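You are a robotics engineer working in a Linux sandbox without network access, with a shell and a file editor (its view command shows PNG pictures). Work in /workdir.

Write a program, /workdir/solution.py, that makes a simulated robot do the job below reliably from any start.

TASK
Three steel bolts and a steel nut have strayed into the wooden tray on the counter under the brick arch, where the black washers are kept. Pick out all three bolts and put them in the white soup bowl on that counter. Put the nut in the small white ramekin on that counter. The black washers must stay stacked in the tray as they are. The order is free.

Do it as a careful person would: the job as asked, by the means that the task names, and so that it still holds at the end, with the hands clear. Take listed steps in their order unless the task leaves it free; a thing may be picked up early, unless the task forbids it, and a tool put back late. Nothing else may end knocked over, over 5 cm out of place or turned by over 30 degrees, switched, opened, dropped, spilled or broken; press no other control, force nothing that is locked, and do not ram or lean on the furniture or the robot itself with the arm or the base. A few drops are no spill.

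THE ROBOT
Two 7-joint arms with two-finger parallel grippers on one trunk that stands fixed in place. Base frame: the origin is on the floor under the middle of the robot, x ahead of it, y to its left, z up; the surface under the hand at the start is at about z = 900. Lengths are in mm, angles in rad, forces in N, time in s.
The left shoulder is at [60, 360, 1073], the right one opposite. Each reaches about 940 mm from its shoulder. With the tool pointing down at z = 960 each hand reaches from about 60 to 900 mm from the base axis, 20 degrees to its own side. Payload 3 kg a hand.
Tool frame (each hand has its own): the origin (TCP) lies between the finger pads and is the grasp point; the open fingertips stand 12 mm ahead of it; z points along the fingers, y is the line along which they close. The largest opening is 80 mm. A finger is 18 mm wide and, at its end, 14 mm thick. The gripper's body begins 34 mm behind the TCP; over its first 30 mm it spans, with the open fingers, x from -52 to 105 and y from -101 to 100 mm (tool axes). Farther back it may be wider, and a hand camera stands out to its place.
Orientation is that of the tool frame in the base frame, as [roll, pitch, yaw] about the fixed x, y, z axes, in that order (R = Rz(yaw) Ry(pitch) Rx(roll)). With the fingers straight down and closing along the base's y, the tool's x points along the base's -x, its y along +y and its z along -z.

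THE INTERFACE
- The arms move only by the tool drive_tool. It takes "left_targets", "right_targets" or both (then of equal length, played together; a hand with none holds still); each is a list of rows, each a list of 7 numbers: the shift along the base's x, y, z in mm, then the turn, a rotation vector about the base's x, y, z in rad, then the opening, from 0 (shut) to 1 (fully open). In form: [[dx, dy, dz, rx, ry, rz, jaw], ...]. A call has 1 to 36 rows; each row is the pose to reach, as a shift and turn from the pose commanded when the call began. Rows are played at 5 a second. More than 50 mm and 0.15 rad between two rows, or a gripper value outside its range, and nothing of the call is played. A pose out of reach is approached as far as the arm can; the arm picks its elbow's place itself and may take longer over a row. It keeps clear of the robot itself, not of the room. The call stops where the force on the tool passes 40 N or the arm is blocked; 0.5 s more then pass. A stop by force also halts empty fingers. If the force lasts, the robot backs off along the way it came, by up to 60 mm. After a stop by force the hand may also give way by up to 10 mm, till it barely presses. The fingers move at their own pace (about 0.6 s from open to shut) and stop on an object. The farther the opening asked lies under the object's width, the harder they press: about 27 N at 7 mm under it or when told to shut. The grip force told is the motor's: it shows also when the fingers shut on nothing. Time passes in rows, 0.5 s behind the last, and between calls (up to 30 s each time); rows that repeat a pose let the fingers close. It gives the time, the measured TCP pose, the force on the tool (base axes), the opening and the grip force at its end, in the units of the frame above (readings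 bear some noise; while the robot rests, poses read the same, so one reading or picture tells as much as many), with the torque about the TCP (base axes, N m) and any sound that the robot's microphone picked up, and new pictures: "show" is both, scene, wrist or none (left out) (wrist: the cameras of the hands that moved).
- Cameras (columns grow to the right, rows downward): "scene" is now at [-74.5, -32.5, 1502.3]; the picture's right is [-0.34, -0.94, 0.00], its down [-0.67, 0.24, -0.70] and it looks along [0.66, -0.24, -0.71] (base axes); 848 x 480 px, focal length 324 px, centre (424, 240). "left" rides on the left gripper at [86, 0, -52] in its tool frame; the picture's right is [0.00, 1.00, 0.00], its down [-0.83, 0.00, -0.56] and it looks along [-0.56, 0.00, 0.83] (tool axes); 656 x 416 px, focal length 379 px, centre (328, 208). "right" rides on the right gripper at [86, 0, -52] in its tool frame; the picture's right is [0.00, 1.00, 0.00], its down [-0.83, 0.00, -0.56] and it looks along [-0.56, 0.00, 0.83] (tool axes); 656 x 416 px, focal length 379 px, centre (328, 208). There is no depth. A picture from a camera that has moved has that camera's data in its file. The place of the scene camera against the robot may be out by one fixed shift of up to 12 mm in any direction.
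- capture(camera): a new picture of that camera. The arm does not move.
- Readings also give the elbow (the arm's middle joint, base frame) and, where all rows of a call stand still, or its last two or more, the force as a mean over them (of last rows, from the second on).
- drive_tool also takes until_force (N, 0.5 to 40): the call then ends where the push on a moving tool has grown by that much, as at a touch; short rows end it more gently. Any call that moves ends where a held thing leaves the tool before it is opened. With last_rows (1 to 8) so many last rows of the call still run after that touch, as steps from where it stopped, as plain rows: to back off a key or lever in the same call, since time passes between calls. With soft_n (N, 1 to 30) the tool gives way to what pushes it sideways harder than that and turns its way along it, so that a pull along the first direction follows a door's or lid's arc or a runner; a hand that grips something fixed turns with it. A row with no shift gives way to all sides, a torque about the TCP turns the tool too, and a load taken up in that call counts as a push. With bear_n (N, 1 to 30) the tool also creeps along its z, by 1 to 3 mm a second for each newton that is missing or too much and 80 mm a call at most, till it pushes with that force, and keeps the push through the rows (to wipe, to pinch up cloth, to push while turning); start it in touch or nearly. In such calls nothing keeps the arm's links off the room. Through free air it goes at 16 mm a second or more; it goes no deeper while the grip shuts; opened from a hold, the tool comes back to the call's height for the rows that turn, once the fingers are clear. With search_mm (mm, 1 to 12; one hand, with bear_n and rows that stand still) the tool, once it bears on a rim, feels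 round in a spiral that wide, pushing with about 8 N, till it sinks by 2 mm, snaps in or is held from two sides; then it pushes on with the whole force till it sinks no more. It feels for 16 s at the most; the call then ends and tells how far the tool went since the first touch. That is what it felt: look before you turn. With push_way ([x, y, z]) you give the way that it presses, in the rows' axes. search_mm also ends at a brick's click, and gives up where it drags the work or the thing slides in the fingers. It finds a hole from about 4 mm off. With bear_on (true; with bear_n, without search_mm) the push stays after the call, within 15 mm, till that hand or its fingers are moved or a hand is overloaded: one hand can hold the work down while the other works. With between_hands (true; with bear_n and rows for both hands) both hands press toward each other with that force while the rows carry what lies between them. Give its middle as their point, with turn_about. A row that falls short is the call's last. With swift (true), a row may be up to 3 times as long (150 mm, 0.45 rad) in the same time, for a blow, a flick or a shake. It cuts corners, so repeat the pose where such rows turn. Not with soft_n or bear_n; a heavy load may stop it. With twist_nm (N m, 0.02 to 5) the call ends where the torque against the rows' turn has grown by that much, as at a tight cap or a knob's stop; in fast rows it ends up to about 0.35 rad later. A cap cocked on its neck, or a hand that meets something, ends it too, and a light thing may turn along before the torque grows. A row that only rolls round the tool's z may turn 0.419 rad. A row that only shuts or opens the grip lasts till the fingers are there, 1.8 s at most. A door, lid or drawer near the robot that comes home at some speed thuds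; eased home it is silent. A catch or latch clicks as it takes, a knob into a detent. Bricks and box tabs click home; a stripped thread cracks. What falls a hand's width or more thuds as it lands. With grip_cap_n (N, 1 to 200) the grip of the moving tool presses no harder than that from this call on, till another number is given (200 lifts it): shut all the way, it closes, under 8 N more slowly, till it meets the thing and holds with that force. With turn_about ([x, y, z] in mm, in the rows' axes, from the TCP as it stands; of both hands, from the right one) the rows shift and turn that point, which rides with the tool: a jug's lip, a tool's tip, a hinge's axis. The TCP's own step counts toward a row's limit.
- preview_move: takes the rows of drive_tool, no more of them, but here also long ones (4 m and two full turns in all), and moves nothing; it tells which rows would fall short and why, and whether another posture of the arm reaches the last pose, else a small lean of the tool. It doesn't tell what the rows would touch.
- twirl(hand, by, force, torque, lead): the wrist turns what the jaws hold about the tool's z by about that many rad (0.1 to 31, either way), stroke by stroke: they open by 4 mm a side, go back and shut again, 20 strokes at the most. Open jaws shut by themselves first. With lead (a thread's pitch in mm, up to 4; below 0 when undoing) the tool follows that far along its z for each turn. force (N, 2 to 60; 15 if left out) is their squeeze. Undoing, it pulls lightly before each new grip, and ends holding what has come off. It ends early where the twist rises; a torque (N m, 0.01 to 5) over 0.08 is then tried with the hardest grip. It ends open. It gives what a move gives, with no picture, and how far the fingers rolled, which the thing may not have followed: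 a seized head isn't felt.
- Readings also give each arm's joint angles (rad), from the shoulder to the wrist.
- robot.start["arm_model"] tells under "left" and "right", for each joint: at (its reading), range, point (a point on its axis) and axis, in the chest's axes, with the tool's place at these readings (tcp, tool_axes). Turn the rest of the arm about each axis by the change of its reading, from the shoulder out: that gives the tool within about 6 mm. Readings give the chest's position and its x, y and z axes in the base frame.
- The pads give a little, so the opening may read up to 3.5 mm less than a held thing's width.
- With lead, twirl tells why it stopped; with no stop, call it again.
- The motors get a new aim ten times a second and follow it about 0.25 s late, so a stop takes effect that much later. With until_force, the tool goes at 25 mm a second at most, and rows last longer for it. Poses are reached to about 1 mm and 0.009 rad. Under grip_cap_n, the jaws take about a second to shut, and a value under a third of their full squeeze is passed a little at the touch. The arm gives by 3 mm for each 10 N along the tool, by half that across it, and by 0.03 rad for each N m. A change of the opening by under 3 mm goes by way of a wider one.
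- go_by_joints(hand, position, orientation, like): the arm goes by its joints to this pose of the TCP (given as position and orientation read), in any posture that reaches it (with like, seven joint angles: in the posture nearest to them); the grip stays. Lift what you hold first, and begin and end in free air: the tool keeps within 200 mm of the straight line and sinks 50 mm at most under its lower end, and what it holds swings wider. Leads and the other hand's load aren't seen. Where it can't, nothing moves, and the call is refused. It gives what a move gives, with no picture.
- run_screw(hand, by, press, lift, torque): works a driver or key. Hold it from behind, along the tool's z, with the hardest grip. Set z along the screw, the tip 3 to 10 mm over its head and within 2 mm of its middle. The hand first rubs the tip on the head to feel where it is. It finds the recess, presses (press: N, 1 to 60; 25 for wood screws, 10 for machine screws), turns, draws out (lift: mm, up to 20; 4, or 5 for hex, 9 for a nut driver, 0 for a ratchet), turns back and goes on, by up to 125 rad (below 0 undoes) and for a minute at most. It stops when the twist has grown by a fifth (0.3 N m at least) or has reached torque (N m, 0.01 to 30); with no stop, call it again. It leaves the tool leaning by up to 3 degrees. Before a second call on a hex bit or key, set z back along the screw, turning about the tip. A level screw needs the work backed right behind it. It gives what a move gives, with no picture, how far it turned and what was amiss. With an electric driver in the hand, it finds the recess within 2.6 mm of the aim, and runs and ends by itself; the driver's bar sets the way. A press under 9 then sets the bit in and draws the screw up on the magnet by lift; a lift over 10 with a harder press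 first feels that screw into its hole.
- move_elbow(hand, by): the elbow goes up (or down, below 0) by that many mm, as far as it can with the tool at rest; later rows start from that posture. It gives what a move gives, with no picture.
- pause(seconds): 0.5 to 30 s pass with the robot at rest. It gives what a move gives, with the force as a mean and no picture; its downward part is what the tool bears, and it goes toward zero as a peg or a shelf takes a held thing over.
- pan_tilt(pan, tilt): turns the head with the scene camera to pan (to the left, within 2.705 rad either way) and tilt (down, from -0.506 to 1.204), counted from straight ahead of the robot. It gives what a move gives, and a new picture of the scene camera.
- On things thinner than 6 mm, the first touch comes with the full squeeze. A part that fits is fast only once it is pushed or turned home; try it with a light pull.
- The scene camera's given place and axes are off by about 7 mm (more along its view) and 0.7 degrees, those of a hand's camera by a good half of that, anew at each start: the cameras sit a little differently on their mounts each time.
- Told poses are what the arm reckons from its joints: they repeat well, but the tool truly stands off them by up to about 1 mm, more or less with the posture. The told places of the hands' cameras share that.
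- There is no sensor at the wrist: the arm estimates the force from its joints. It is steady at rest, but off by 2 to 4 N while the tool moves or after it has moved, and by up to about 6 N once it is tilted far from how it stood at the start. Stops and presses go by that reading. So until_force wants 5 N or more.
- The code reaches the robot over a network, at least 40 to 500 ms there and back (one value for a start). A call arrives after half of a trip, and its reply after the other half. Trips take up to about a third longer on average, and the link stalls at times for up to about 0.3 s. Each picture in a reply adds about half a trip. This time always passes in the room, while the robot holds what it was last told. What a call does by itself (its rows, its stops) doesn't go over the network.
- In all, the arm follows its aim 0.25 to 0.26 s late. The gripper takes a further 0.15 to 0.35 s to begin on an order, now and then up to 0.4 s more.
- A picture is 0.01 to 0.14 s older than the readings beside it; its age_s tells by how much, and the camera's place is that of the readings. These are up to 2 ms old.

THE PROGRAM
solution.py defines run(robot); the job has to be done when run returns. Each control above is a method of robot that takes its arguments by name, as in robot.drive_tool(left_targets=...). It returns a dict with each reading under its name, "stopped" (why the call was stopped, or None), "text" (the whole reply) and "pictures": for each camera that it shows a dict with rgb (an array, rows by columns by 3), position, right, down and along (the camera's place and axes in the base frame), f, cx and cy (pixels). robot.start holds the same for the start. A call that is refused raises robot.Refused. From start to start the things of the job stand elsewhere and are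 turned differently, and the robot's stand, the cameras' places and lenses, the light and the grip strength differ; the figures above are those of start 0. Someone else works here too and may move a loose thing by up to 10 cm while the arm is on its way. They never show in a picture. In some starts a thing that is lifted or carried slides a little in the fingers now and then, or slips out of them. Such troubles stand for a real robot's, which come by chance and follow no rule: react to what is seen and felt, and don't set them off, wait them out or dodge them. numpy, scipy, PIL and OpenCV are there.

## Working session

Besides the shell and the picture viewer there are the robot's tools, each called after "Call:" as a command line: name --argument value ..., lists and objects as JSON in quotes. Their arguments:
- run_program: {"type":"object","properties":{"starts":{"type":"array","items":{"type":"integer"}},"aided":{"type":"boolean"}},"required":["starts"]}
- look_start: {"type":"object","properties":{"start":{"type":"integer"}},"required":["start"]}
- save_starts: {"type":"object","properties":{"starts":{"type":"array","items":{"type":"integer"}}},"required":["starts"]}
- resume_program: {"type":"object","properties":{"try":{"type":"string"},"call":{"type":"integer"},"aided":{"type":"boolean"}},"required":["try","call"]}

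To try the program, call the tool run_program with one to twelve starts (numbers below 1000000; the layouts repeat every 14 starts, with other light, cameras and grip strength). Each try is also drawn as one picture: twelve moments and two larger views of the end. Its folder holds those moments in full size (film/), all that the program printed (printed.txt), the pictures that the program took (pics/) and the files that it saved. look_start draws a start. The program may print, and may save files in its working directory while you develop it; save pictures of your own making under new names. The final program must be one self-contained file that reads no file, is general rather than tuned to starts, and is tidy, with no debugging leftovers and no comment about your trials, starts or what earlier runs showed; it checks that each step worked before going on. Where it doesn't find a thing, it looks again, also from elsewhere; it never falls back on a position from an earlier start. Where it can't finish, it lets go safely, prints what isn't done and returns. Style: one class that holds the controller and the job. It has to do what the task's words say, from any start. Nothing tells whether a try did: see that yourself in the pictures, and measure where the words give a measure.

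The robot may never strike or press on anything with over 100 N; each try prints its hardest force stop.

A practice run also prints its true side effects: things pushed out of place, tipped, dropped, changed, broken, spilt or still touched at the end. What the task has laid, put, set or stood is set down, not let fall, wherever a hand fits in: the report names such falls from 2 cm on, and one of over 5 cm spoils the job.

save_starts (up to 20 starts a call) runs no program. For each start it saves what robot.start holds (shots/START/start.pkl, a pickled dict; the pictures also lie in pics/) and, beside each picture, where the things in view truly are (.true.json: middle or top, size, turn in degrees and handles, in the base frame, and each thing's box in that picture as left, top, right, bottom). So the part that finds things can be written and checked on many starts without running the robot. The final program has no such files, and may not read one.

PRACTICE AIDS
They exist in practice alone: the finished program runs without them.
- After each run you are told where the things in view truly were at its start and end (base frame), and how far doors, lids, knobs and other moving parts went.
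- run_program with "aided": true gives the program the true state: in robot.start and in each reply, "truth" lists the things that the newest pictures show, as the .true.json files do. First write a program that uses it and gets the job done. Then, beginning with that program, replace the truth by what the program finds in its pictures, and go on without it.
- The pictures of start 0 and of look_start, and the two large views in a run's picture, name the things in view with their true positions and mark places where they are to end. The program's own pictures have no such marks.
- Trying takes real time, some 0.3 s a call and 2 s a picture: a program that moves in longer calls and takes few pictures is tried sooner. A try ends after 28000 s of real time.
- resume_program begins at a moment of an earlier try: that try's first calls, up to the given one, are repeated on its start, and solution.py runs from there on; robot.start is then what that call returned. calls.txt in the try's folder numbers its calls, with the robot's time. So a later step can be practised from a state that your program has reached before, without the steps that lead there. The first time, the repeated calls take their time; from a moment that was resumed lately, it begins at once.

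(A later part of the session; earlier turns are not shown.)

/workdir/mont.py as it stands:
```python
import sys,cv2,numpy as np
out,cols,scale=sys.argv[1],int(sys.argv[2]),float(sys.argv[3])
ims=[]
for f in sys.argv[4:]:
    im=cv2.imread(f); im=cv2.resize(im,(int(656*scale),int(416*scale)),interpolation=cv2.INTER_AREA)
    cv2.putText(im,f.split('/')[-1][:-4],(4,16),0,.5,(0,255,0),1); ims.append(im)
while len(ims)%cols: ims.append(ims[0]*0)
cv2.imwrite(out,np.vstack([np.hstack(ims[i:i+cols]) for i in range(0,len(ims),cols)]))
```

Call:
run_program --starts '[100,101,102,103,104,105,106]'

```text
start 100: the program ran to its end; ended at 280 s after 129 calls; force stops 0; side effects: none; picture: runs/017_start100/film.png
truly, at the start (base frame, mm): bolt middle [782.0, 255.0, 912.0], turned 180.0 degrees; soup bowl middle [789.0, -87.0, 924.0], turned -104.0 degrees; bolt middle [702.0, 135.0, 912.0], turned 180.0 degrees; bolt middle [782.0, 135.0, 912.0], turned 180.0 degrees; nut middle [702.0, 255.0, 911.0], turned 180.0 degrees; ramekin middle [730.0, -296.0, 925.0], turned 91.0 degrees; tap washer middle [742.0, 195.0, 909.0], turned 180.0 degrees; tap washer middle [742.0, 195.0, 915.0], turned 180.0 degrees; tap washer middle [742.0, 195.0, 921.0], turned 180.0 degrees; batter jug middle [659.0, 502.0, 955.0], turned 150.0 degrees; fruit tray middle [742.0, 195.0, 917.0], turned 180.0 degrees
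truly, at the end (base frame, mm): bolt middle [790.0, -89.0, 911.0], turned 151.0 degrees; soup bowl middle [789.0, -87.0, 924.0], turned -104.0 degrees; bolt middle [781.0, -102.0, 911.0], turned 142.0 degrees; bolt middle [791.0, -71.0, 911.0], turned 161.0 degrees; nut middle [729.0, -296.0, 909.0], turned 168.0 degrees; ramekin middle [730.0, -296.0, 925.0], turned 91.0 degrees; tap washer middle [742.0, 195.0, 921.0], turned 180.0 degrees; batter jug middle [659.0, 502.0, 955.0], turned 150.0 degrees; air fryer heat knob middle [880.0, -713.0, 1135.0], turned to 0.0 degrees (shut 0.0, open 150.0); air fryer timer middle [850.0, -779.0, 1135.0], turned to 0.0 degrees (shut 0.0, open 240.0)
truly, parts that move: wafer iron switch turns from -11 (shut) to 11 (open) degrees: -11 at the start, -11 to -11 on the way, -11 at the end; wafer iron lid turns from 0 (shut) to 92 (open) degrees: -0 at the start, -0 to -0 on the way, -0 at the end; blender dial turns from 0 (shut) to 100 (open) degrees: 0 at the start, 0 to 0 on the way, 0 at the end; air fryer heat knob turns from 0 (shut) to 150 (open) degrees: 0 at the start, 0 to 0 on the way, 0 at the end; air fryer timer turns from 0 (shut) to 240 (open) degrees: 0 at the start, 0 to 0 on the way, 0 at the end
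The fingers did not get the bolt, or not it alone; looking again.
Looking for a bolt.
Done: the bolts and the nut are in their vessels.

start 101: the program ran to its end; ended at 285 s after 123 calls; force stops 0; side effects: none; picture: runs/017_start101/film.png
truly, at the start (base frame, mm): bolt middle [782.0, 205.0, 912.0], turned 180.0 degrees; soup bowl middle [645.0, -167.0, 924.0], turned -129.0 degrees; bolt middle [702.0, 85.0, 912.0], turned 180.0 degrees; bolt middle [782.0, 85.0, 912.0], turned 180.0 degrees; nut middle [702.0, 205.0, 911.0], turned 180.0 degrees; ramekin middle [641.0, -364.0, 925.0], turned 74.0 degrees; tap washer middle [742.0, 145.0, 909.0], turned 180.0 degrees; tap washer middle [742.0, 145.0, 915.0], turned 180.0 degrees; tap washer middle [742.0, 145.0, 921.0], turned 180.0 degrees; batter jug middle [659.0, 452.0, 955.0], turned 150.0 degrees; fruit tray middle [742.0, 145.0, 917.0], turned 180.0 degrees
truly, at the end (base frame, mm): bolt middle [632.0, -161.0, 920.0], turned 111.0 degrees; soup bowl middle [645.0, -168.0, 924.0], turned -129.0 degrees; bolt middle [644.0, -156.0, 911.0], turned 180.0 degrees; bolt middle [644.0, -186.0, 911.0], turned -179.0 degrees; nut middle [640.0, -366.0, 909.0], turned 175.0 degrees; ramekin middle [641.0, -364.0, 925.0], turned 74.0 degrees; tap washer middle [742.0, 145.0, 921.0], turned 180.0 degrees; batter jug middle [659.0, 452.0, 955.0], turned 150.0 degrees; air fryer heat knob middle [880.0, -763.0, 1135.0], turned to 0.0 degrees (shut 0.0, open 150.0)
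truly, parts that move: wafer iron switch turns from -11 (shut) to 11 (open) degrees: -11 at the start, -11 to -11 on the way, -11 at the end; wafer iron lid turns from 0 (shut) to 92 (open) degrees: -0 at the start, -0 to -0 on the way, -0 at the end; blender dial turns from 0 (shut) to 100 (open) degrees: 0 at the start, 0 to 0 on the way, 0 at the end; air fryer heat knob turns from 0 (shut) to 150 (open) degrees: 0 at the start, 0 to 0 on the way, 0 at the end
The fingers did not get the nut, or not it alone; looking again.
Looking for a nut.
The bolt slipped out of the fingers.
Done: the bolts and the nut are in their vessels.

start 102: the program ran to its end; ended at 311 s after 125 calls; force stops 0; side effects: none; picture: runs/017_start102/film.png
truly, at the start (base frame, mm): bolt middle [832.0, 155.0, 912.0], turned 180.0 degrees; soup bowl middle [642.0, -182.0, 924.0], turned -89.0 degrees; bolt middle [752.0, 35.0, 912.0], turned 180.0 degrees; bolt middle [832.0, 35.0, 912.0], turned 180.0 degrees; nut middle [752.0, 155.0, 911.0], turned -180.0 degrees; ramekin middle [847.0, -207.0, 925.0], turned 12.0 degrees; tap washer middle [792.0, 95.0, 909.0], turned -180.0 degrees; tap washer middle [792.0, 95.0, 915.0], turned 180.0 degrees; tap washer middle [792.0, 95.0, 921.0], turned 180.0 degrees; batter jug middle [709.0, 402.0, 955.0], turned 150.0 degrees; fruit tray middle [792.0, 95.0, 917.0], turned -180.0 degrees; wafer iron switch middle [910.0, 332.0, 927.0], turned to -11.0 degrees (shut -11.0, open 11.0)
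truly, at the end (base frame, mm): bolt middle [634.0, -185.0, 911.0], turned -173.0 degrees; soup bowl middle [642.0, -182.0, 924.0], turned -89.0 degrees; bolt middle [635.0, -170.0, 911.0], turned -164.0 degrees; bolt middle [644.0, -196.0, 911.0], turned -179.0 degrees; ramekin middle [846.0, -206.0, 925.0], turned 12.0 degrees; tap washer middle [792.0, 95.0, 921.0], turned 180.0 degrees; batter jug middle [709.0, 402.0, 955.0], turned 150.0 degrees
truly, parts that move: wafer iron switch turns from -11 (shut) to 11 (open) degrees: -11 at the start, -11 to -11 on the way, -11 at the end; wafer iron lid turns from 0 (shut) to 92 (open) degrees: -0 at the start, -0 to -0 on the way, -0 at the end; blender dial turns from 0 (shut) to 100 (open) degrees: 0 at the start, 0 to 0 on the way, 0 at the end; air fryer heat knob turns from 0 (shut) to 150 (open) degrees: 0 at the start, 0 to 0 on the way, 0 at the end
The nut cannot be reached as planned; starting over.
Looking for a nut.
Done: the bolts and the nut are in their vessels.

start 103: the program ran to its end; ended at 364 s after 154 calls; force stops 0; side effects: none; picture: runs/017_start103/film.png
truly, at the start (base frame, mm): bolt middle [732.0, 155.0, 912.0], turned 180.0 degrees; soup bowl middle [566.0, -395.0, 924.0], turned 110.0 degrees; bolt middle [652.0, 35.0, 912.0], turned 180.0 degrees; bolt middle [732.0, 35.0, 912.0], turned 180.0 degrees; nut middle [652.0, 155.0, 911.0], turned 180.0 degrees; ramekin middle [802.0, -291.0, 925.0], turned -122.0 degrees; tap washer middle [692.0, 95.0, 909.0], turned 180.0 degrees; tap washer middle [692.0, 95.0, 915.0], turned 180.0 degrees; tap washer middle [692.0, 95.0, 921.0], turned 180.0 degrees; batter jug middle [609.0, 402.0,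 955.0], turned 150.0 degrees; fruit tray middle [692.0, 95.0, 917.0], turned 180.0 degrees; wafer iron switch middle [810.0, 332.0, 927.0], turned to -11.0 degrees (shut -11.0, open 11.0); wafer iron lid middle [936.0, 320.0, 977.0], turned to -0.0 degrees (shut 0.0, open 92.0)
truly, at the end (base frame, mm): bolt middle [560.0, -393.0, 920.0], turned 87.0 degrees; soup bowl middle [566.0, -395.0, 924.0], turned 110.0 degrees; bolt middle [565.0, -384.0, 911.0], turned 171.0 degrees; bolt middle [564.0, -409.0, 911.0], turned 161.0 degrees; ramekin middle [802.0, -291.0, 925.0], turned -122.0 degrees; tap washer middle [692.0, 95.0, 909.0], turned 180.0 degrees; tap washer middle [692.0, 95.0, 915.0], turned 180.0 degrees; tap washer middle [692.0, 95.0, 921.0], turned 180.0 degrees; batter jug middle [609.0, 402.0, 955.0], turned 150.0 degrees; air fryer heat knob middle [830.0, -813.0, 1135.0], turned to 0.0 degrees (shut 0.0, open 150.0); blender dial middle [870.0, -543.0, 987.0], turned to 0.0 degrees (shut 0.0, open 100.0)
truly, parts that move: wafer iron switch turns from -11 (shut) to 11 (open) degrees: -11 at the start, -11 to -11 on the way, -11 at the end; wafer iron lid turns from 0 (shut) to 92 (open) degrees: -0 at the start, -0 to -0 on the way, -0 at the end; scale pan slides from 0 (shut) to 20 (open) mm: 0 at the start, 0 to 0 on the way, 0 at the end; scale needle turns from 0 (shut) to 365 (open) degrees: 0 at the start, 0 to 0 on the way, 0 at the end; blender dial turns from 0 (shut) to 100 (open) degrees: 0 at the start, 0 to 0 on the way, 0 at the end; air fryer heat knob turns from 0 (shut) to 150 (open) degrees: 0 at the start, 0 to 0 on the way, 0 at the end
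The bolt slipped out of the fingers.
The bolt slipped out of the fingers.
The bolt slipped out of the fingers.
The bolt slipped out of the fingers.
There is no room to grip the bolt; drawing it into the open.
Looking for a bolt.
Done: the bolts and the nut are in their vessels.

start 104: the program ran to its end; ended at 340 s after 147 calls; force stops 0; side effects: none; picture: runs/017_start104/film.png
truly, at the start (base frame, mm): bolt middle [782.0, 205.0, 912.0], turned 180.0 degrees; soup bowl middle [835.0, -199.0, 924.0], turned 89.0 degrees; bolt middle [702.0, 85.0, 912.0], turned 180.0 degrees; bolt middle [782.0, 85.0, 912.0], turned 180.0 degrees; nut middle [702.0, 205.0, 911.0], turned 180.0 degrees; ramekin middle [780.0, -382.0, 925.0], turned 88.0 degrees; tap washer middle [742.0, 145.0, 909.0], turned 180.0 degrees; tap washer middle [742.0, 145.0, 915.0], turned 180.0 degrees; tap washer middle [742.0, 145.0, 921.0], turned 180.0 degrees; batter jug middle [659.0, 452.0, 955.0], turned 150.0 degrees; fruit tray middle [742.0, 145.0, 917.0], turned 180.0 degrees; wafer iron switch middle [860.0, 382.0, 927.0], turned to -11.0 degrees (shut -11.0, open 11.0)
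truly, at the end (base frame, mm): bolt middle [827.0, -200.0, 911.0], turned -179.0 degrees; soup bowl middle [835.0, -199.0, 924.0], turned 89.0 degrees; bolt middle [835.0, -185.0, 911.0], turned 178.0 degrees; bolt middle [829.0, -215.0, 911.0], turned 171.0 degrees; nut middle [779.0, -382.0, 909.0], turned 150.0 degrees; ramekin middle [780.0, -382.0, 925.0], turned 88.0 degrees; tap washer middle [742.0, 145.0, 921.0], turned 180.0 degrees; batter jug middle [659.0, 452.0, 955.0], turned 150.0 degrees; air fryer heat knob middle [880.0, -763.0, 1135.0], turned to 0.0 degrees (shut 0.0, open 150.0)
truly, parts that move: wafer iron switch turns from -11 (shut) to 11 (open) degrees: -11 at the start, -11 to -11 on the way, -11 at the end; wafer iron lid turns from 0 (shut) to 92 (open) degrees: -0 at the start, -0 to -0 on the way, -0 at the end; blender dial turns from 0 (shut) to 100 (open) degrees: 0 at the start, 0 to 0 on the way, 0 at the end; air fryer heat knob turns from 0 (shut) to 150 (open) degrees: 0 at the start, 0 to 0 on the way, 0 at the end; air fryer timer turns from 0 (shut) to 240 (open) degrees: 0 at the start, 0 to 0 on the way, 0 at the end
Looking for a bolt.
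The nut cannot be reached as planned; starting over.
Done: the bolts and the nut are in their vessels.

start 105: the program ran to its end; ended at 282 s after 116 calls; force stops 0; side effects: none; picture: runs/017_start105/film.png
truly, at the start (base frame, mm): bolt middle [732.0, 155.0, 912.0], turned 180.0 degrees; soup bowl middle [705.0, -191.0, 924.0], turned 74.0 degrees; bolt middle [652.0, 35.0, 912.0], turned 180.0 degrees; bolt middle [732.0, 35.0, 912.0], turned 180.0 degrees; nut middle [652.0, 155.0, 911.0], turned -180.0 degrees; ramekin middle [695.0, -399.0, 925.0], turned 17.0 degrees; tap washer middle [692.0, 95.0, 909.0], turned -180.0 degrees; tap washer middle [692.0, 95.0, 915.0], turned 180.0 degrees; tap washer middle [692.0, 95.0, 921.0], turned 180.0 degrees; fruit tray middle [692.0, 95.0, 917.0], turned -180.0 degrees; batter jug middle [609.0, 402.0, 955.0], turned 150.0 degrees; wafer iron switch middle [810.0, 332.0, 927.0], turned to -11.0 degrees (shut -11.0, open 11.0)
truly, at the end (base frame, mm): bolt middle [708.0, -187.0, 911.0], turned 177.0 degrees; soup bowl middle [705.0, -191.0, 924.0], turned 74.0 degrees; bolt middle [704.0, -171.0, 911.0], turned -178.0 degrees; bolt middle [703.0, -207.0, 911.0], turned 170.0 degrees; nut middle [695.0, -399.0, 909.0], turned 159.0 degrees; ramekin middle [695.0, -399.0, 925.0], turned 17.0 degrees; tap washer middle [692.0, 95.0, 921.0], turned 180.0 degrees; batter jug middle [609.0, 402.0, 955.0], turned 150.0 degrees; air fryer heat knob middle [830.0, -812.0, 1135.0], turned to 0.0 degrees (shut 0.0, open 150.0); blender dial middle [870.0, -542.0, 987.0], turned to 0.0 degrees (shut 0.0, open 100.0)
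truly, parts that move: wafer iron switch turns from -11 (shut) to 11 (open) degrees: -11 at the start, -11 to -11 on the way, -11 at the end; wafer iron lid turns from 0 (shut) to 92 (open) degrees: -0 at the start, -0 to -0 on the way, -0 at the end; scale pan slides from 0 (shut) to 20 (open) mm: 0 at the start, 0 to 0 on the way, 0 at the end; scale needle turns from 0 (shut) to 365 (open) degrees: 0 at the start, 0 to 0 on the way, 0 at the end; blender dial turns from 0 (shut) to 100 (open) degrees: 0 at the start, 0 to 0 on the way, 0 at the end; air fryer heat knob turns from 0 (shut) to 150 (open) degrees: 0 at the start, 0 to 0 on the way, 0 at the end
The bolt cannot be reached as planned; starting over.
Looking for a bolt.
There is no room to grip the bolt; drawing it into the open.
Looking for a bolt.
Done: the bolts and the nut are in their vessels.

start 106: the program ran to its end; ended at 237 s after 98 calls; force stops 0; side effects: none; picture: runs/017_start106/film.png
truly, at the start (base frame, mm): bolt middle [732.0, 205.0, 912.0], turned 180.0 degrees; soup bowl middle [657.0, -87.0, 924.0], turned -4.0 degrees; bolt middle [652.0, 85.0, 912.0], turned 180.0 degrees; bolt middle [732.0, 85.0, 912.0], turned 180.0 degrees; nut middle [652.0, 205.0, 911.0], turned 180.0 degrees; ramekin middle [601.0, -291.0, 925.0], turned -64.0 degrees; tap washer middle [692.0, 145.0, 909.0], turned 180.0 degrees; tap washer middle [692.0, 145.0, 915.0], turned 180.0 degrees; tap washer middle [692.0, 145.0, 921.0], turned 180.0 degrees; batter jug middle [609.0, 452.0, 955.0], turned 150.0 degrees; wafer iron switch middle [810.0, 382.0, 927.0], turned to -11.0 degrees (shut -11.0, open 11.0); fruit tray middle [692.0, 145.0, 917.0], turned 180.0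 degrees; wafer iron lid middle [936.0, 370.0, 977.0], turned to -0.0 degrees (shut 0.0, open 92.0); wafer iron middle [940.0, 370.0, 930.0], turned -90.0 degrees
truly, at the end (base frame, mm): bolt middle [657.0, -85.0, 911.0], turned 179.0 degrees; soup bowl middle [657.0, -87.0, 924.0], turned -4.0 degrees; bolt middle [653.0, -102.0, 911.0], turned 175.0 degrees; bolt middle [656.0, -66.0, 911.0], turned 178.0 degrees; nut middle [603.0, -292.0, 909.0], turned 176.0 degrees; ramekin middle [601.0, -291.0, 925.0], turned -64.0 degrees; tap washer middle [692.0, 145.0, 921.0], turned 180.0 degrees; batter jug middle [609.0, 452.0, 955.0], turned 150.0 degrees; air fryer heat knob middle [830.0, -763.0, 1135.0], turned to 0.0 degrees (shut 0.0, open 150.0); air fryer timer middle [800.0, -829.0, 1135.0], turned to 0.0 degrees (shut 0.0, open 240.0); blender lid middle [950.0, -535.0, 1267.0], turned -118.0 degrees; blender dial middle [870.0, -493.0, 987.0], turned to 0.0 degrees (shut 0.0, open 100.0)
truly, parts that move: wafer iron switch turns from -11 (shut) to 11 (open) degrees: -11 at the start, -11 to -11 on the way, -11 at the end; wafer iron lid turns from 0 (shut) to 92 (open) degrees: -0 at the start, -0 to -0 on the way, -0 at the end; air fryer heat knob turns from 0 (shut) to 150 (open) degrees: 0 at the start, 0 to 0 on the way, 0 at the end; air fryer timer turns from 0 (shut) to 240 (open) degrees: 0 at the start, 0 to 0 on the way, 0 at the end; blender dial turns from 0 (shut) to 100 (open) degrees: 0 at the start, 0 to 0 on the way, 0 at the end
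Done: the bolts and the nut are in their vessels.
```

```bash
cd /workdir && cat > last.sh <<'E'
fs=""; for d in "$@"; do fs="$fs $(ls $d/pics/*.png | grep -v scene | tail -3 | tr '\n' ' ')"; done; python3 mont.py dbg/m.png 6 0.45 $fs
E
bash last.sh runs/017_start10*; head -c 1500 runs/017_start100/calls.txt; ls runs/017_start100/pics | grep png | tr '\n' ' '
```

```text
1 2.0 s drive_tool
2 2.1 s capture
3 5.5 s drive_tool
4 5.6 s capture
5 9.6 s drive_tool
6 9.7 s capture
7 12.2 s drive_tool
8 12.3 s capture
9 15.7 s drive_tool
10 15.8 s capture
11 19.7 s drive_tool
12 19.9 s capture
13 22.4 s drive_tool
14 22.5 s capture
15 25.5 s drive_tool
16 25.6 s capture
17 28.3 s drive_tool
18 28.4 s capture
19 30.6 s drive_tool
20 30.7 s capture
21 56.4 s drive_tool
22 58.5 s drive_tool
23 58.6 s capture
24 69.2 s drive_tool
25 69.3 s capture
26 70.9 s drive_tool
27 72.9 s drive_tool
28 75.1 s drive_tool
29 76.1 s drive_tool
30 78.0 s drive_tool
31 79.6 s drive_tool
32 83.0 s drive_tool
33 83.2 s capture
34 84.3 s drive_tool
35 86.8 s drive_tool
36 88.4 s drive_tool
37 90.0 s drive_tool
38 91.7 s drive_tool
39 93.2 s drive_tool
40 93.4 s capture
41 103.4 s drive_tool
42 103.5 s capture
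43 105.0 s drive_tool
44 107.1 s drive_tool
45 109.1 s drive_tool
46 110.2 s drive_tool
47 111.8 s drive_tool
48 113.4 s drive_tool
49 115.1 s drive_tool
50 117.3 s drive_tool
51 117.5 s capture
52 127.0 s drive_tool
53 127.1 s capture
54 128.6 s drive_tool
55 130.6 s drive_tool
56 132.4 s drive_tool
57 133.4 s drive_tool
58 135.1 s drive_tool
59 136.7 s drive_tool
60 140.8 s drive_tool
61 141.0 s capture
62 142.2 s drive_tool
63 144.6 s drive_tool
64 146.2 s drive_tool
65 147.9 s drive_tool
66 149.6 s drive_tool
67 151.0 s drive_tool
68 151.1 s capture
69 160.2 s drive_tool
70 160.3 s capture
71 161.9 s drive_tool
72 163.9 s drive_tool
73 166.1 s drive_tool
74 167.1 000_left.png 000_right.png 000_scene.png 002_left.png 005_left.png 007_left.png 010_right.png 012_right.png 015_right.png 017_right.png 020_right.png 022_left.png 025_left.png 029_left.png 032_left.png 042_left.png 050_left.png 053_left.png 064_left.png 067_left.png 076_left.png 085_left.png 088_left.png 097_left.png 105_left.png 108_left.png 117_left.png 125_left.png 130_right.png 139_right.png 147_right.png 149_right.png 151_right.png 155_left.png 
```

View /workdir/dbg/m.png

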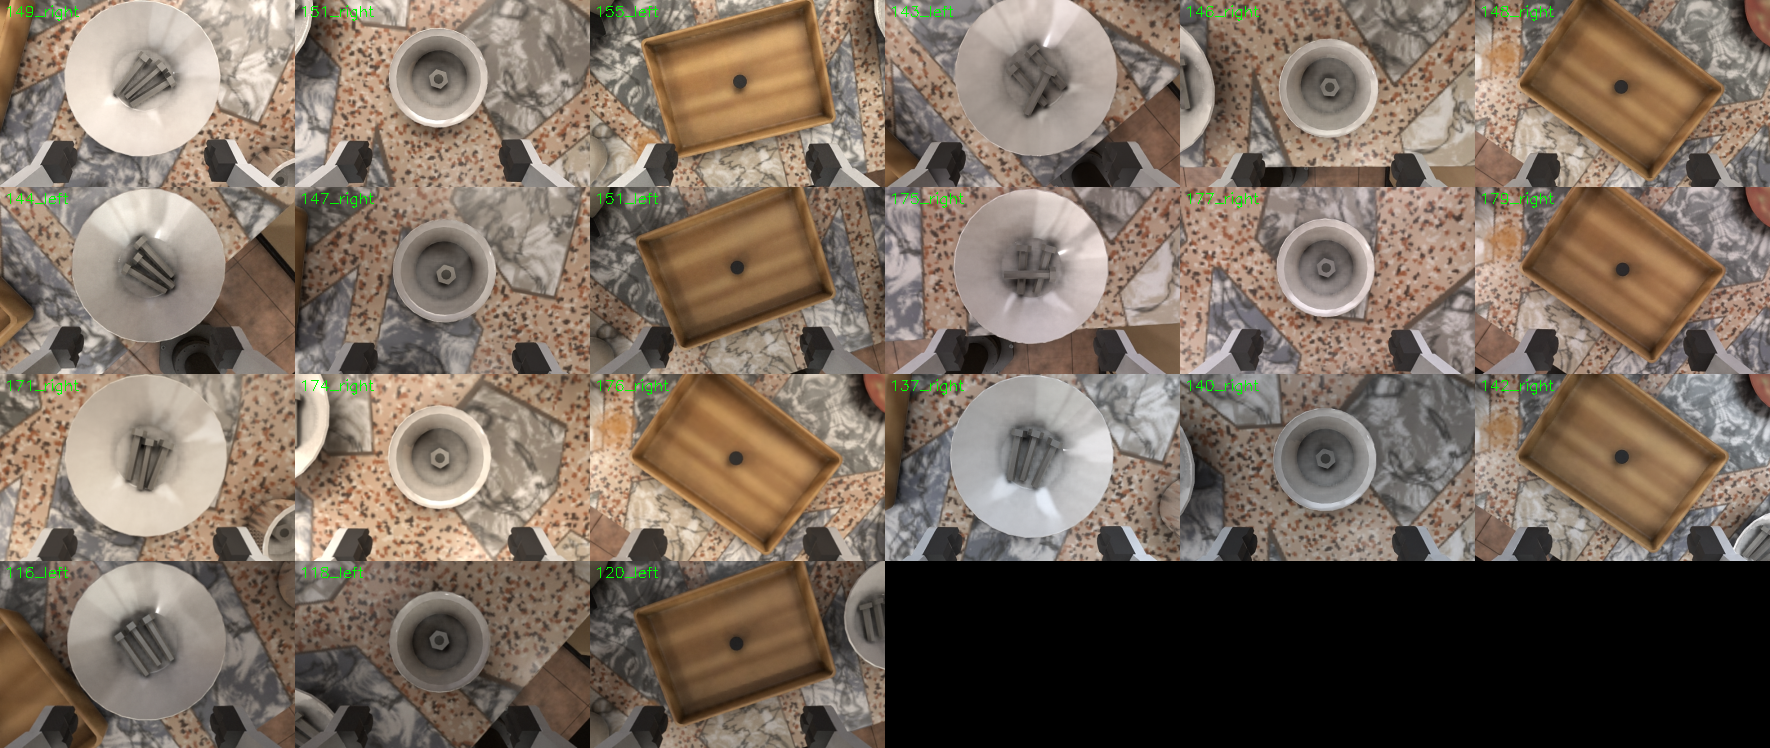

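```bash
cd /workdir && ls runs/017_start101/pics | grep png | tr '\n' ' '; d=runs/017_start100/pics; python3 mont.py dbg/m.png 3 0.7 $d/053_left.png $d/064_left.png $d/067_left.png $(ls runs/017_start101/pics/*.png | sed -n 20,25p)
```

```text
000_left.png 000_right.png 000_scene.png 002_left.png 005_left.png 007_left.png 010_right.png 012_right.png 015_right.png 017_right.png 020_right.png 022_left.png 024_left.png 029_left.png 032_left.png 042_left.png 051_left.png 054_left.png 064_left.png 072_left.png 075_left.png 085_left.png 089_right.png 100_right.png 108_right.png 112_left.png 121_left.png 124_left.png 133_left.png 140_left.png 143_left.png 146_right.png 148_right.png 
```

View /workdir/dbg/m.png

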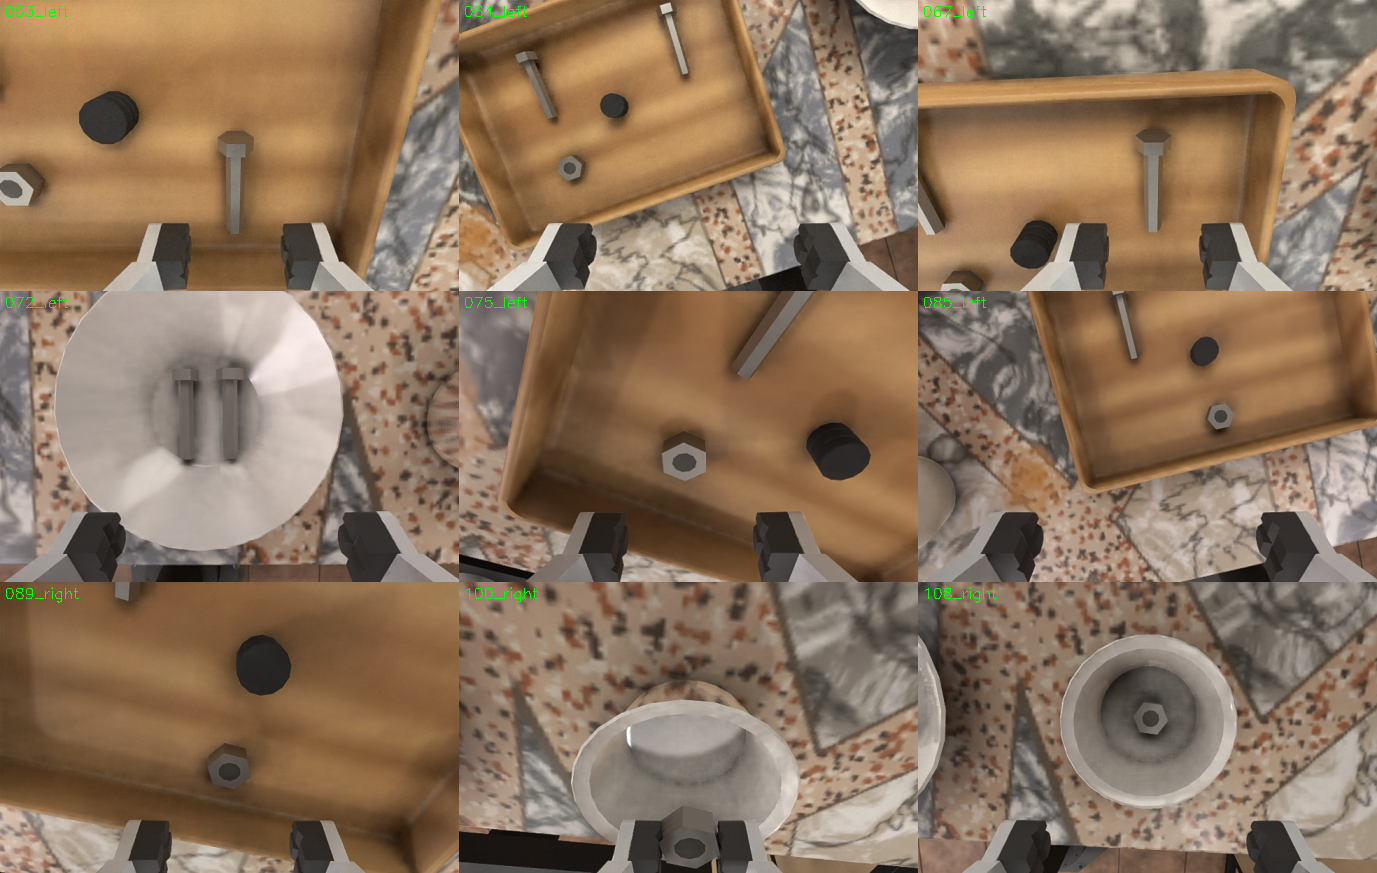

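Call:
run_program --starts '[107,108,109,110,111,112,113]'

```text
start 107: the program ran to its end; ended at 357 s after 170 calls; force stops 0; side effects: none; picture: runs/018_start107/film.png
truly, at the start (base frame, mm): bolt middle [832.0, 255.0, 912.0], turned 180.0 degrees; soup bowl middle [917.0, -191.0, 924.0], turned 141.0 degrees; bolt middle [752.0, 135.0, 912.0], turned 180.0 degrees; bolt middle [832.0, 135.0, 912.0], turned 180.0 degrees; nut middle [752.0, 255.0, 911.0], turned 180.0 degrees; ramekin middle [661.0, -327.0, 925.0], turned -33.0 degrees; tap washer middle [792.0, 195.0, 909.0], turned 180.0 degrees; tap washer middle [792.0, 195.0, 915.0], turned 180.0 degrees; tap washer middle [792.0, 195.0, 921.0], turned 180.0 degrees; fruit tray middle [792.0, 195.0, 917.0], turned 180.0 degrees; batter jug middle [709.0, 502.0, 955.0], turned 150.0 degrees
truly, at the end (base frame, mm): bolt middle [919.0, -172.0, 912.0], turned 180.0 degrees; soup bowl middle [917.0, -191.0, 924.0], turned 141.0 degrees; bolt middle [919.0, -190.0, 911.0], turned -177.0 degrees; bolt middle [911.0, -204.0, 911.0], turned -179.0 degrees; nut middle [659.0, -329.0, 909.0], turned 167.0 degrees; ramekin middle [661.0, -327.0, 925.0], turned -33.0 degrees; tap washer middle [792.0, 195.0, 921.0], turned 180.0 degrees; batter jug middle [709.0, 502.0, 955.0], turned 150.0 degrees
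truly, parts that move: wafer iron switch turns from -11 (shut) to 11 (open) degrees: -11 at the start, -11 to -11 on the way, -11 at the end; wafer iron lid turns from 0 (shut) to 92 (open) degrees: -0 at the start, -0 to -0 on the way, -0 at the end; blender dial turns from 0 (shut) to 100 (open) degrees: 0 at the start, 0 to 0 on the way, 0 at the end; air fryer heat knob turns from 0 (shut) to 150 (open) degrees: 0 at the start, 0 to 0 on the way, 0 at the end; air fryer timer turns from 0 (shut) to 240 (open) degrees: 0 at the start, 0 to 0 on the way, 0 at the end
The fingers did not get the bolt, or not it alone; looking again.
Looking for a bolt.
Done: the bolts and the nut are in their vessels.

start 108: the program ran to its end; ended at 292 s after 139 calls; force stops 0; side effects: none; picture: runs/018_start108/film.png
truly, at the start (base frame, mm): bolt middle [832.0, 155.0, 912.0], turned 180.0 degrees; soup bowl middle [853.0, -208.0, 924.0], turned 98.0 degrees; bolt middle [752.0, 35.0, 912.0], turned 180.0 degrees; bolt middle [832.0, 35.0, 912.0], turned 180.0 degrees; nut middle [752.0, 155.0, 911.0], turned -180.0 degrees; ramekin middle [829.0, -484.0, 925.0], turned -138.0 degrees; tap washer middle [792.0, 95.0, 909.0], turned -180.0 degrees; tap washer middle [792.0, 95.0, 915.0], turned 180.0 degrees; tap washer middle [792.0, 95.0, 921.0], turned 180.0 degrees; batter jug middle [709.0, 402.0, 955.0], turned 150.0 degrees; fruit tray middle [792.0, 95.0, 917.0], turned -180.0 degrees
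truly, at the end (base frame, mm): bolt middle [848.0, -203.0, 911.0], turned 161.0 degrees; soup bowl middle [853.0, -208.0, 924.0], turned 98.0 degrees; bolt middle [847.0, -220.0, 911.0], turned 154.0 degrees; bolt middle [853.0, -187.0, 911.0], turned 172.0 degrees; ramekin middle [829.0, -484.0, 925.0], turned -138.0 degrees; tap washer middle [792.0, 95.0, 921.0], turned 180.0 degrees; batter jug middle [709.0, 402.0, 955.0], turned 150.0 degrees
truly, parts that move: wafer iron switch turns from -11 (shut) to 11 (open) degrees: -11 at the start, -11 to -11 on the way, -11 at the end; wafer iron lid turns from 0 (shut) to 92 (open) degrees: -0 at the start, -0 to -0 on the way, -0 at the end; blender dial turns from 0 (shut) to 100 (open) degrees: 0 at the start, 0 to 0 on the way, 0 at the end; air fryer heat knob turns from 0 (shut) to 150 (open) degrees: 0 at the start, 0 to 0 on the way, 0 at the end; air fryer basket slides from 0 (shut) to 160 (open) mm: 0 at the start, 0 to 0 on the way, 0 at the end; air fryer timer turns from 0 (shut) to 240 (open) degrees: 0 at the start, 0 to 0 on the way, 0 at the end
Done: the bolts and the nut are in their vessels.

start 109: the program ran to its end; ended at 292 s after 122 calls; force stops 0; side effects: none; picture: runs/018_start109/film.png
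truly, at the start (base frame, mm): bolt middle [782.0, 205.0, 912.0], turned 180.0 degrees; soup bowl middle [669.0, -116.0, 924.0], turned 70.0 degrees; bolt middle [702.0, 85.0, 912.0], turned 180.0 degrees; bolt middle [782.0, 85.0, 912.0], turned 180.0 degrees; nut middle [702.0, 205.0, 911.0], turned 180.0 degrees; ramekin middle [660.0, -542.0, 925.0], turned -94.0 degrees; tap washer middle [742.0, 145.0, 909.0], turned 180.0 degrees; tap washer middle [742.0, 145.0, 915.0], turned 180.0 degrees; tap washer middle [742.0, 145.0, 921.0], turned 180.0 degrees; fruit tray middle [742.0, 145.0, 917.0], turned 180.0 degrees; batter jug middle [659.0, 452.0, 955.0], turned 150.0 degrees
truly, at the end (base frame, mm): bolt middle [665.0, -117.0, 911.0], turned 169.0 degrees; soup bowl middle [669.0, -116.0, 924.0], turned 70.0 degrees; bolt middle [668.0, -99.0, 911.0], turned 179.0 degrees; bolt middle [663.0, -134.0, 911.0], turned 166.0 degrees; nut middle [659.0, -543.0, 909.0], turned 149.0 degrees; ramekin middle [660.0, -542.0, 925.0], turned -94.0 degrees; tap washer middle [742.0, 145.0, 921.0], turned 180.0 degrees; batter jug middle [659.0, 452.0, 955.0], turned 150.0 degrees; air fryer heat knob middle [880.0, -763.0, 1135.0], turned to 0.0 degrees (shut 0.0, open 150.0)
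truly, parts that move: wafer iron switch turns from -11 (shut) to 11 (open) degrees: -11 at the start, -11 to -11 on the way, -11 at the end; wafer iron lid turns from 0 (shut) to 92 (open) degrees: -0 at the start, -0 to -0 on the way, -0 at the end; blender dial turns from 0 (shut) to 100 (open) degrees: 0 at the start, 0 to 0 on the way, 0 at the end; air fryer heat knob turns from 0 (shut) to 150 (open) degrees: 0 at the start, 0 to 0 on the way, 0 at the end; air fryer timer turns from 0 (shut) to 240 (open) degrees: 0 at the start, 0 to 0 on the way, 0 at the end; air fryer basket slides from 0 (shut) to 160 (open) mm: 0 at the start, 0 to 0 on the way, 0 at the end
The bolt cannot be reached as planned; starting over.
Done: the bolts and the nut are in their vessels.

start 110: the program ran to its end; ended at 250 s after 102 calls; force stops 0; side effects: none; picture: runs/018_start110/film.png
truly, at the start (base frame, mm): bolt middle [782.0, 155.0, 912.0], turned 180.0 degrees; soup bowl middle [757.0, -188.0, 924.0], turned -87.0 degrees; bolt middle [702.0, 35.0, 912.0], turned 180.0 degrees; bolt middle [782.0, 35.0, 912.0], turned 180.0 degrees; nut middle [702.0, 155.0, 911.0], turned -180.0 degrees; ramekin middle [572.0, -224.0, 925.0], turned -172.0 degrees; tap washer middle [742.0, 95.0, 909.0], turned -180.0 degrees; tap washer middle [742.0, 95.0, 915.0], turned 180.0 degrees; tap washer middle [742.0, 95.0, 921.0], turned 180.0 degrees; batter jug middle [659.0, 402.0, 955.0], turned 150.0 degrees; fruit tray middle [742.0, 95.0, 917.0], turned -180.0 degrees
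truly, at the end (base frame, mm): bolt middle [762.0, -168.0, 921.0], turned 120.0 degrees; soup bowl middle [757.0, -188.0, 924.0], turned -87.0 degrees; bolt middle [756.0, -201.0, 911.0], turned 179.0 degrees; nut middle [572.0, -224.0, 909.0], turned 177.0 degrees; ramekin middle [572.0, -224.0, 925.0], turned -172.0 degrees; tap washer middle [742.0, 95.0, 921.0], turned 180.0 degrees; batter jug middle [659.0, 402.0, 955.0], turned 150.0 degrees
truly, parts that move: wafer iron switch turns from -11 (shut) to 11 (open) degrees: -11 at the start, -11 to -11 on the way, -11 at the end; wafer iron lid turns from 0 (shut) to 92 (open) degrees: -0 at the start, -0 to -0 on the way, -0 at the end; blender dial turns from 0 (shut) to 100 (open) degrees: 0 at the start, 0 to 0 on the way, 0 at the end; air fryer heat knob turns from 0 (shut) to 150 (open) degrees: 0 at the start, 0 to 0 on the way, 0 at the end
Done: the bolts and the nut are in their vessels.

start 111: the program ran to its end; ended at 304 s after 134 calls; force stops 0; side effects: none; picture: runs/018_start111/film.png
truly, at the start (base frame, mm): bolt middle [782.0, 155.0, 912.0], turned 180.0 degrees; soup bowl middle [612.0, -156.0, 924.0], turned -12.0 degrees; bolt middle [702.0, 35.0, 912.0], turned 180.0 degrees; bolt middle [782.0, 35.0, 912.0], turned 180.0 degrees; nut middle [702.0, 155.0, 911.0], turned -180.0 degrees; ramekin middle [623.0, -404.0, 925.0], turned 130.0 degrees; tap washer middle [742.0, 95.0, 909.0], turned -180.0 degrees; tap washer middle [742.0, 95.0, 915.0], turned 180.0 degrees; tap washer middle [742.0, 95.0, 921.0], turned 180.0 degrees; fruit tray middle [742.0, 95.0, 917.0], turned -180.0 degrees; batter jug middle [659.0, 402.0, 955.0], turned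 150.0 degrees
truly, at the end (base frame, mm): bolt middle [598.0, -161.0, 917.0], turned 143.0 degrees; soup bowl middle [612.0, -156.0, 924.0], turned -12.0 degrees; bolt middle [612.0, -142.0, 911.0], turned 172.0 degrees; bolt middle [611.0, -174.0, 911.0], turned 180.0 degrees; nut middle [621.0, -404.0, 909.0], turned 159.0 degrees; ramekin middle [623.0, -404.0, 925.0], turned 130.0 degrees; batter jug middle [659.0, 402.0, 955.0], turned 150.0 degrees
truly, parts that move: wafer iron switch turns from -11 (shut) to 11 (open) degrees: -11 at the start, -11 to -11 on the way, -11 at the end; wafer iron lid turns from 0 (shut) to 92 (open) degrees: -0 at the start, -0 to -0 on the way, -0 at the end; blender dial turns from 0 (shut) to 100 (open) degrees: 0 at the start, 0 to 0 on the way, 0 at the end; air fryer heat knob turns from 0 (shut) to 150 (open) degrees: 0 at the start, 0 to 0 on the way, 0 at the end; air fryer timer turns from 0 (shut) to 240 (open) degrees: 0 at the start, 0 to 0 on the way, 0 at the end
The bolt cannot be reached as planned; starting over.
There is no room to grip the bolt; drawing it into the open.
Looking for a bolt.
The bolt slipped out of the fingers.
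The bolt slipped out of the fingers.
Done: the bolts and the nut are in their vessels.

start 112: the program ran to its end; ended at 268 s after 124 calls; force stops 0; side effects: none; picture: runs/018_start112/film.png
truly, at the start (base frame, mm): bolt middle [782.0, 155.0, 912.0], turned 180.0 degrees; soup bowl middle [782.0, -218.0, 924.0], turned 160.0 degrees; bolt middle [702.0, 35.0, 912.0], turned 180.0 degrees; bolt middle [782.0, 35.0, 912.0], turned 180.0 degrees; nut middle [702.0, 155.0, 911.0], turned -180.0 degrees; ramekin middle [786.0, -386.0, 925.0], turned 95.0 degrees; tap washer middle [742.0, 95.0, 909.0], turned -180.0 degrees; tap washer middle [742.0, 95.0, 915.0], turned 180.0 degrees; tap washer middle [742.0, 95.0, 921.0], turned 180.0 degrees; fruit tray middle [742.0, 95.0, 917.0], turned -180.0 degrees; batter jug middle [659.0, 402.0, 955.0], turned 150.0 degrees; wafer iron switch middle [860.0, 332.0, 927.0], turned to -11.0 degrees (shut -11.0, open 11.0)
truly, at the end (base frame, mm): bolt middle [782.0, -218.0, 920.0], turned 85.0 degrees; soup bowl middle [782.0, -218.0, 924.0], turned 160.0 degrees; bolt middle [781.0, -201.0, 911.0], turned 176.0 degrees; bolt middle [780.0, -230.0, 911.0], turned -180.0 degrees; nut middle [783.0, -386.0, 909.0], turned 161.0 degrees; ramekin middle [786.0, -386.0, 925.0], turned 95.0 degrees; tap washer middle [742.0, 95.0, 921.0], turned -180.0 degrees; batter jug middle [659.0, 402.0, 955.0], turned 150.0 degrees
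truly, parts that move: wafer iron switch turns from -11 (shut) to 11 (open) degrees: -11 at the start, -11 to -11 on the way, -11 at the end; wafer iron lid turns from 0 (shut) to 92 (open) degrees: -0 at the start, -0 to -0 on the way, -0 at the end; blender dial turns from 0 (shut) to 100 (open) degrees: 0 at the start, 0 to 0 on the way, 0 at the end
The bolt slipped out of the fingers.
The bolt slipped out of the fingers.
Looking for a bolt.
Done: the bolts and the nut are in their vessels.

start 113: the program ran to its end; ended at 320 s after 139 calls; force stops 0; side effects: none; picture: runs/018_start113/film.png
truly, at the start (base frame, mm): bolt middle [832.0, 155.0, 912.0], turned 180.0 degrees; soup bowl middle [878.0, -280.0, 924.0], turned 24.0 degrees; bolt middle [752.0, 35.0, 912.0], turned 180.0 degrees; bolt middle [832.0, 35.0, 912.0], turned 180.0 degrees; nut middle [752.0, 155.0, 911.0], turned 180.0 degrees; ramekin middle [807.0, -481.0, 925.0], turned 60.0 degrees; tap washer middle [792.0, 95.0, 909.0], turned 180.0 degrees; tap washer middle [792.0, 95.0, 915.0], turned 180.0 degrees; tap washer middle [792.0, 95.0, 921.0], turned 180.0 degrees; batter jug middle [709.0, 402.0, 955.0], turned 150.0 degrees
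truly, at the end (base frame, mm): bolt middle [878.0, -280.0, 911.0], turned 172.0 degrees; soup bowl middle [878.0, -280.0, 924.0], turned 24.0 degrees; bolt middle [875.0, -299.0, 911.0], turned 167.0 degrees; ramekin middle [807.0, -481.0, 925.0], turned 60.0 degrees; tap washer middle [792.0, 95.0, 921.0], turned 180.0 degrees; batter jug middle [709.0, 402.0, 955.0], turned 150.0 degrees
truly, parts that move: wafer iron switch turns from -11 (shut) to 11 (open) degrees: -11 at the start, -11 to -11 on the way, -11 at the end; wafer iron lid turns from 0 (shut) to 92 (open) degrees: -0 at the start, -0 to -0 on the way, -0 at the end; blender dial turns from 0 (shut) to 100 (open) degrees: 0 at the start, 0 to 0 on the way, 0 at the end; air fryer heat knob turns from 0 (shut) to 150 (open) degrees: 0 at the start, 0 to 0 on the way, 0 at the end; air fryer basket slides from 0 (shut) to 160 (open) mm: 0 at the start, 0 to 0 on the way, 0 at the end; air fryer timer turns from 0 (shut) to 240 (open) degrees: 0 at the start, 0 to 0 on the way, 0 at the end
Done: the bolts and the nut are in their vessels.
```

```bash
cd /workdir && bash last.sh runs/018_start1*
```

```text
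(no output)
```

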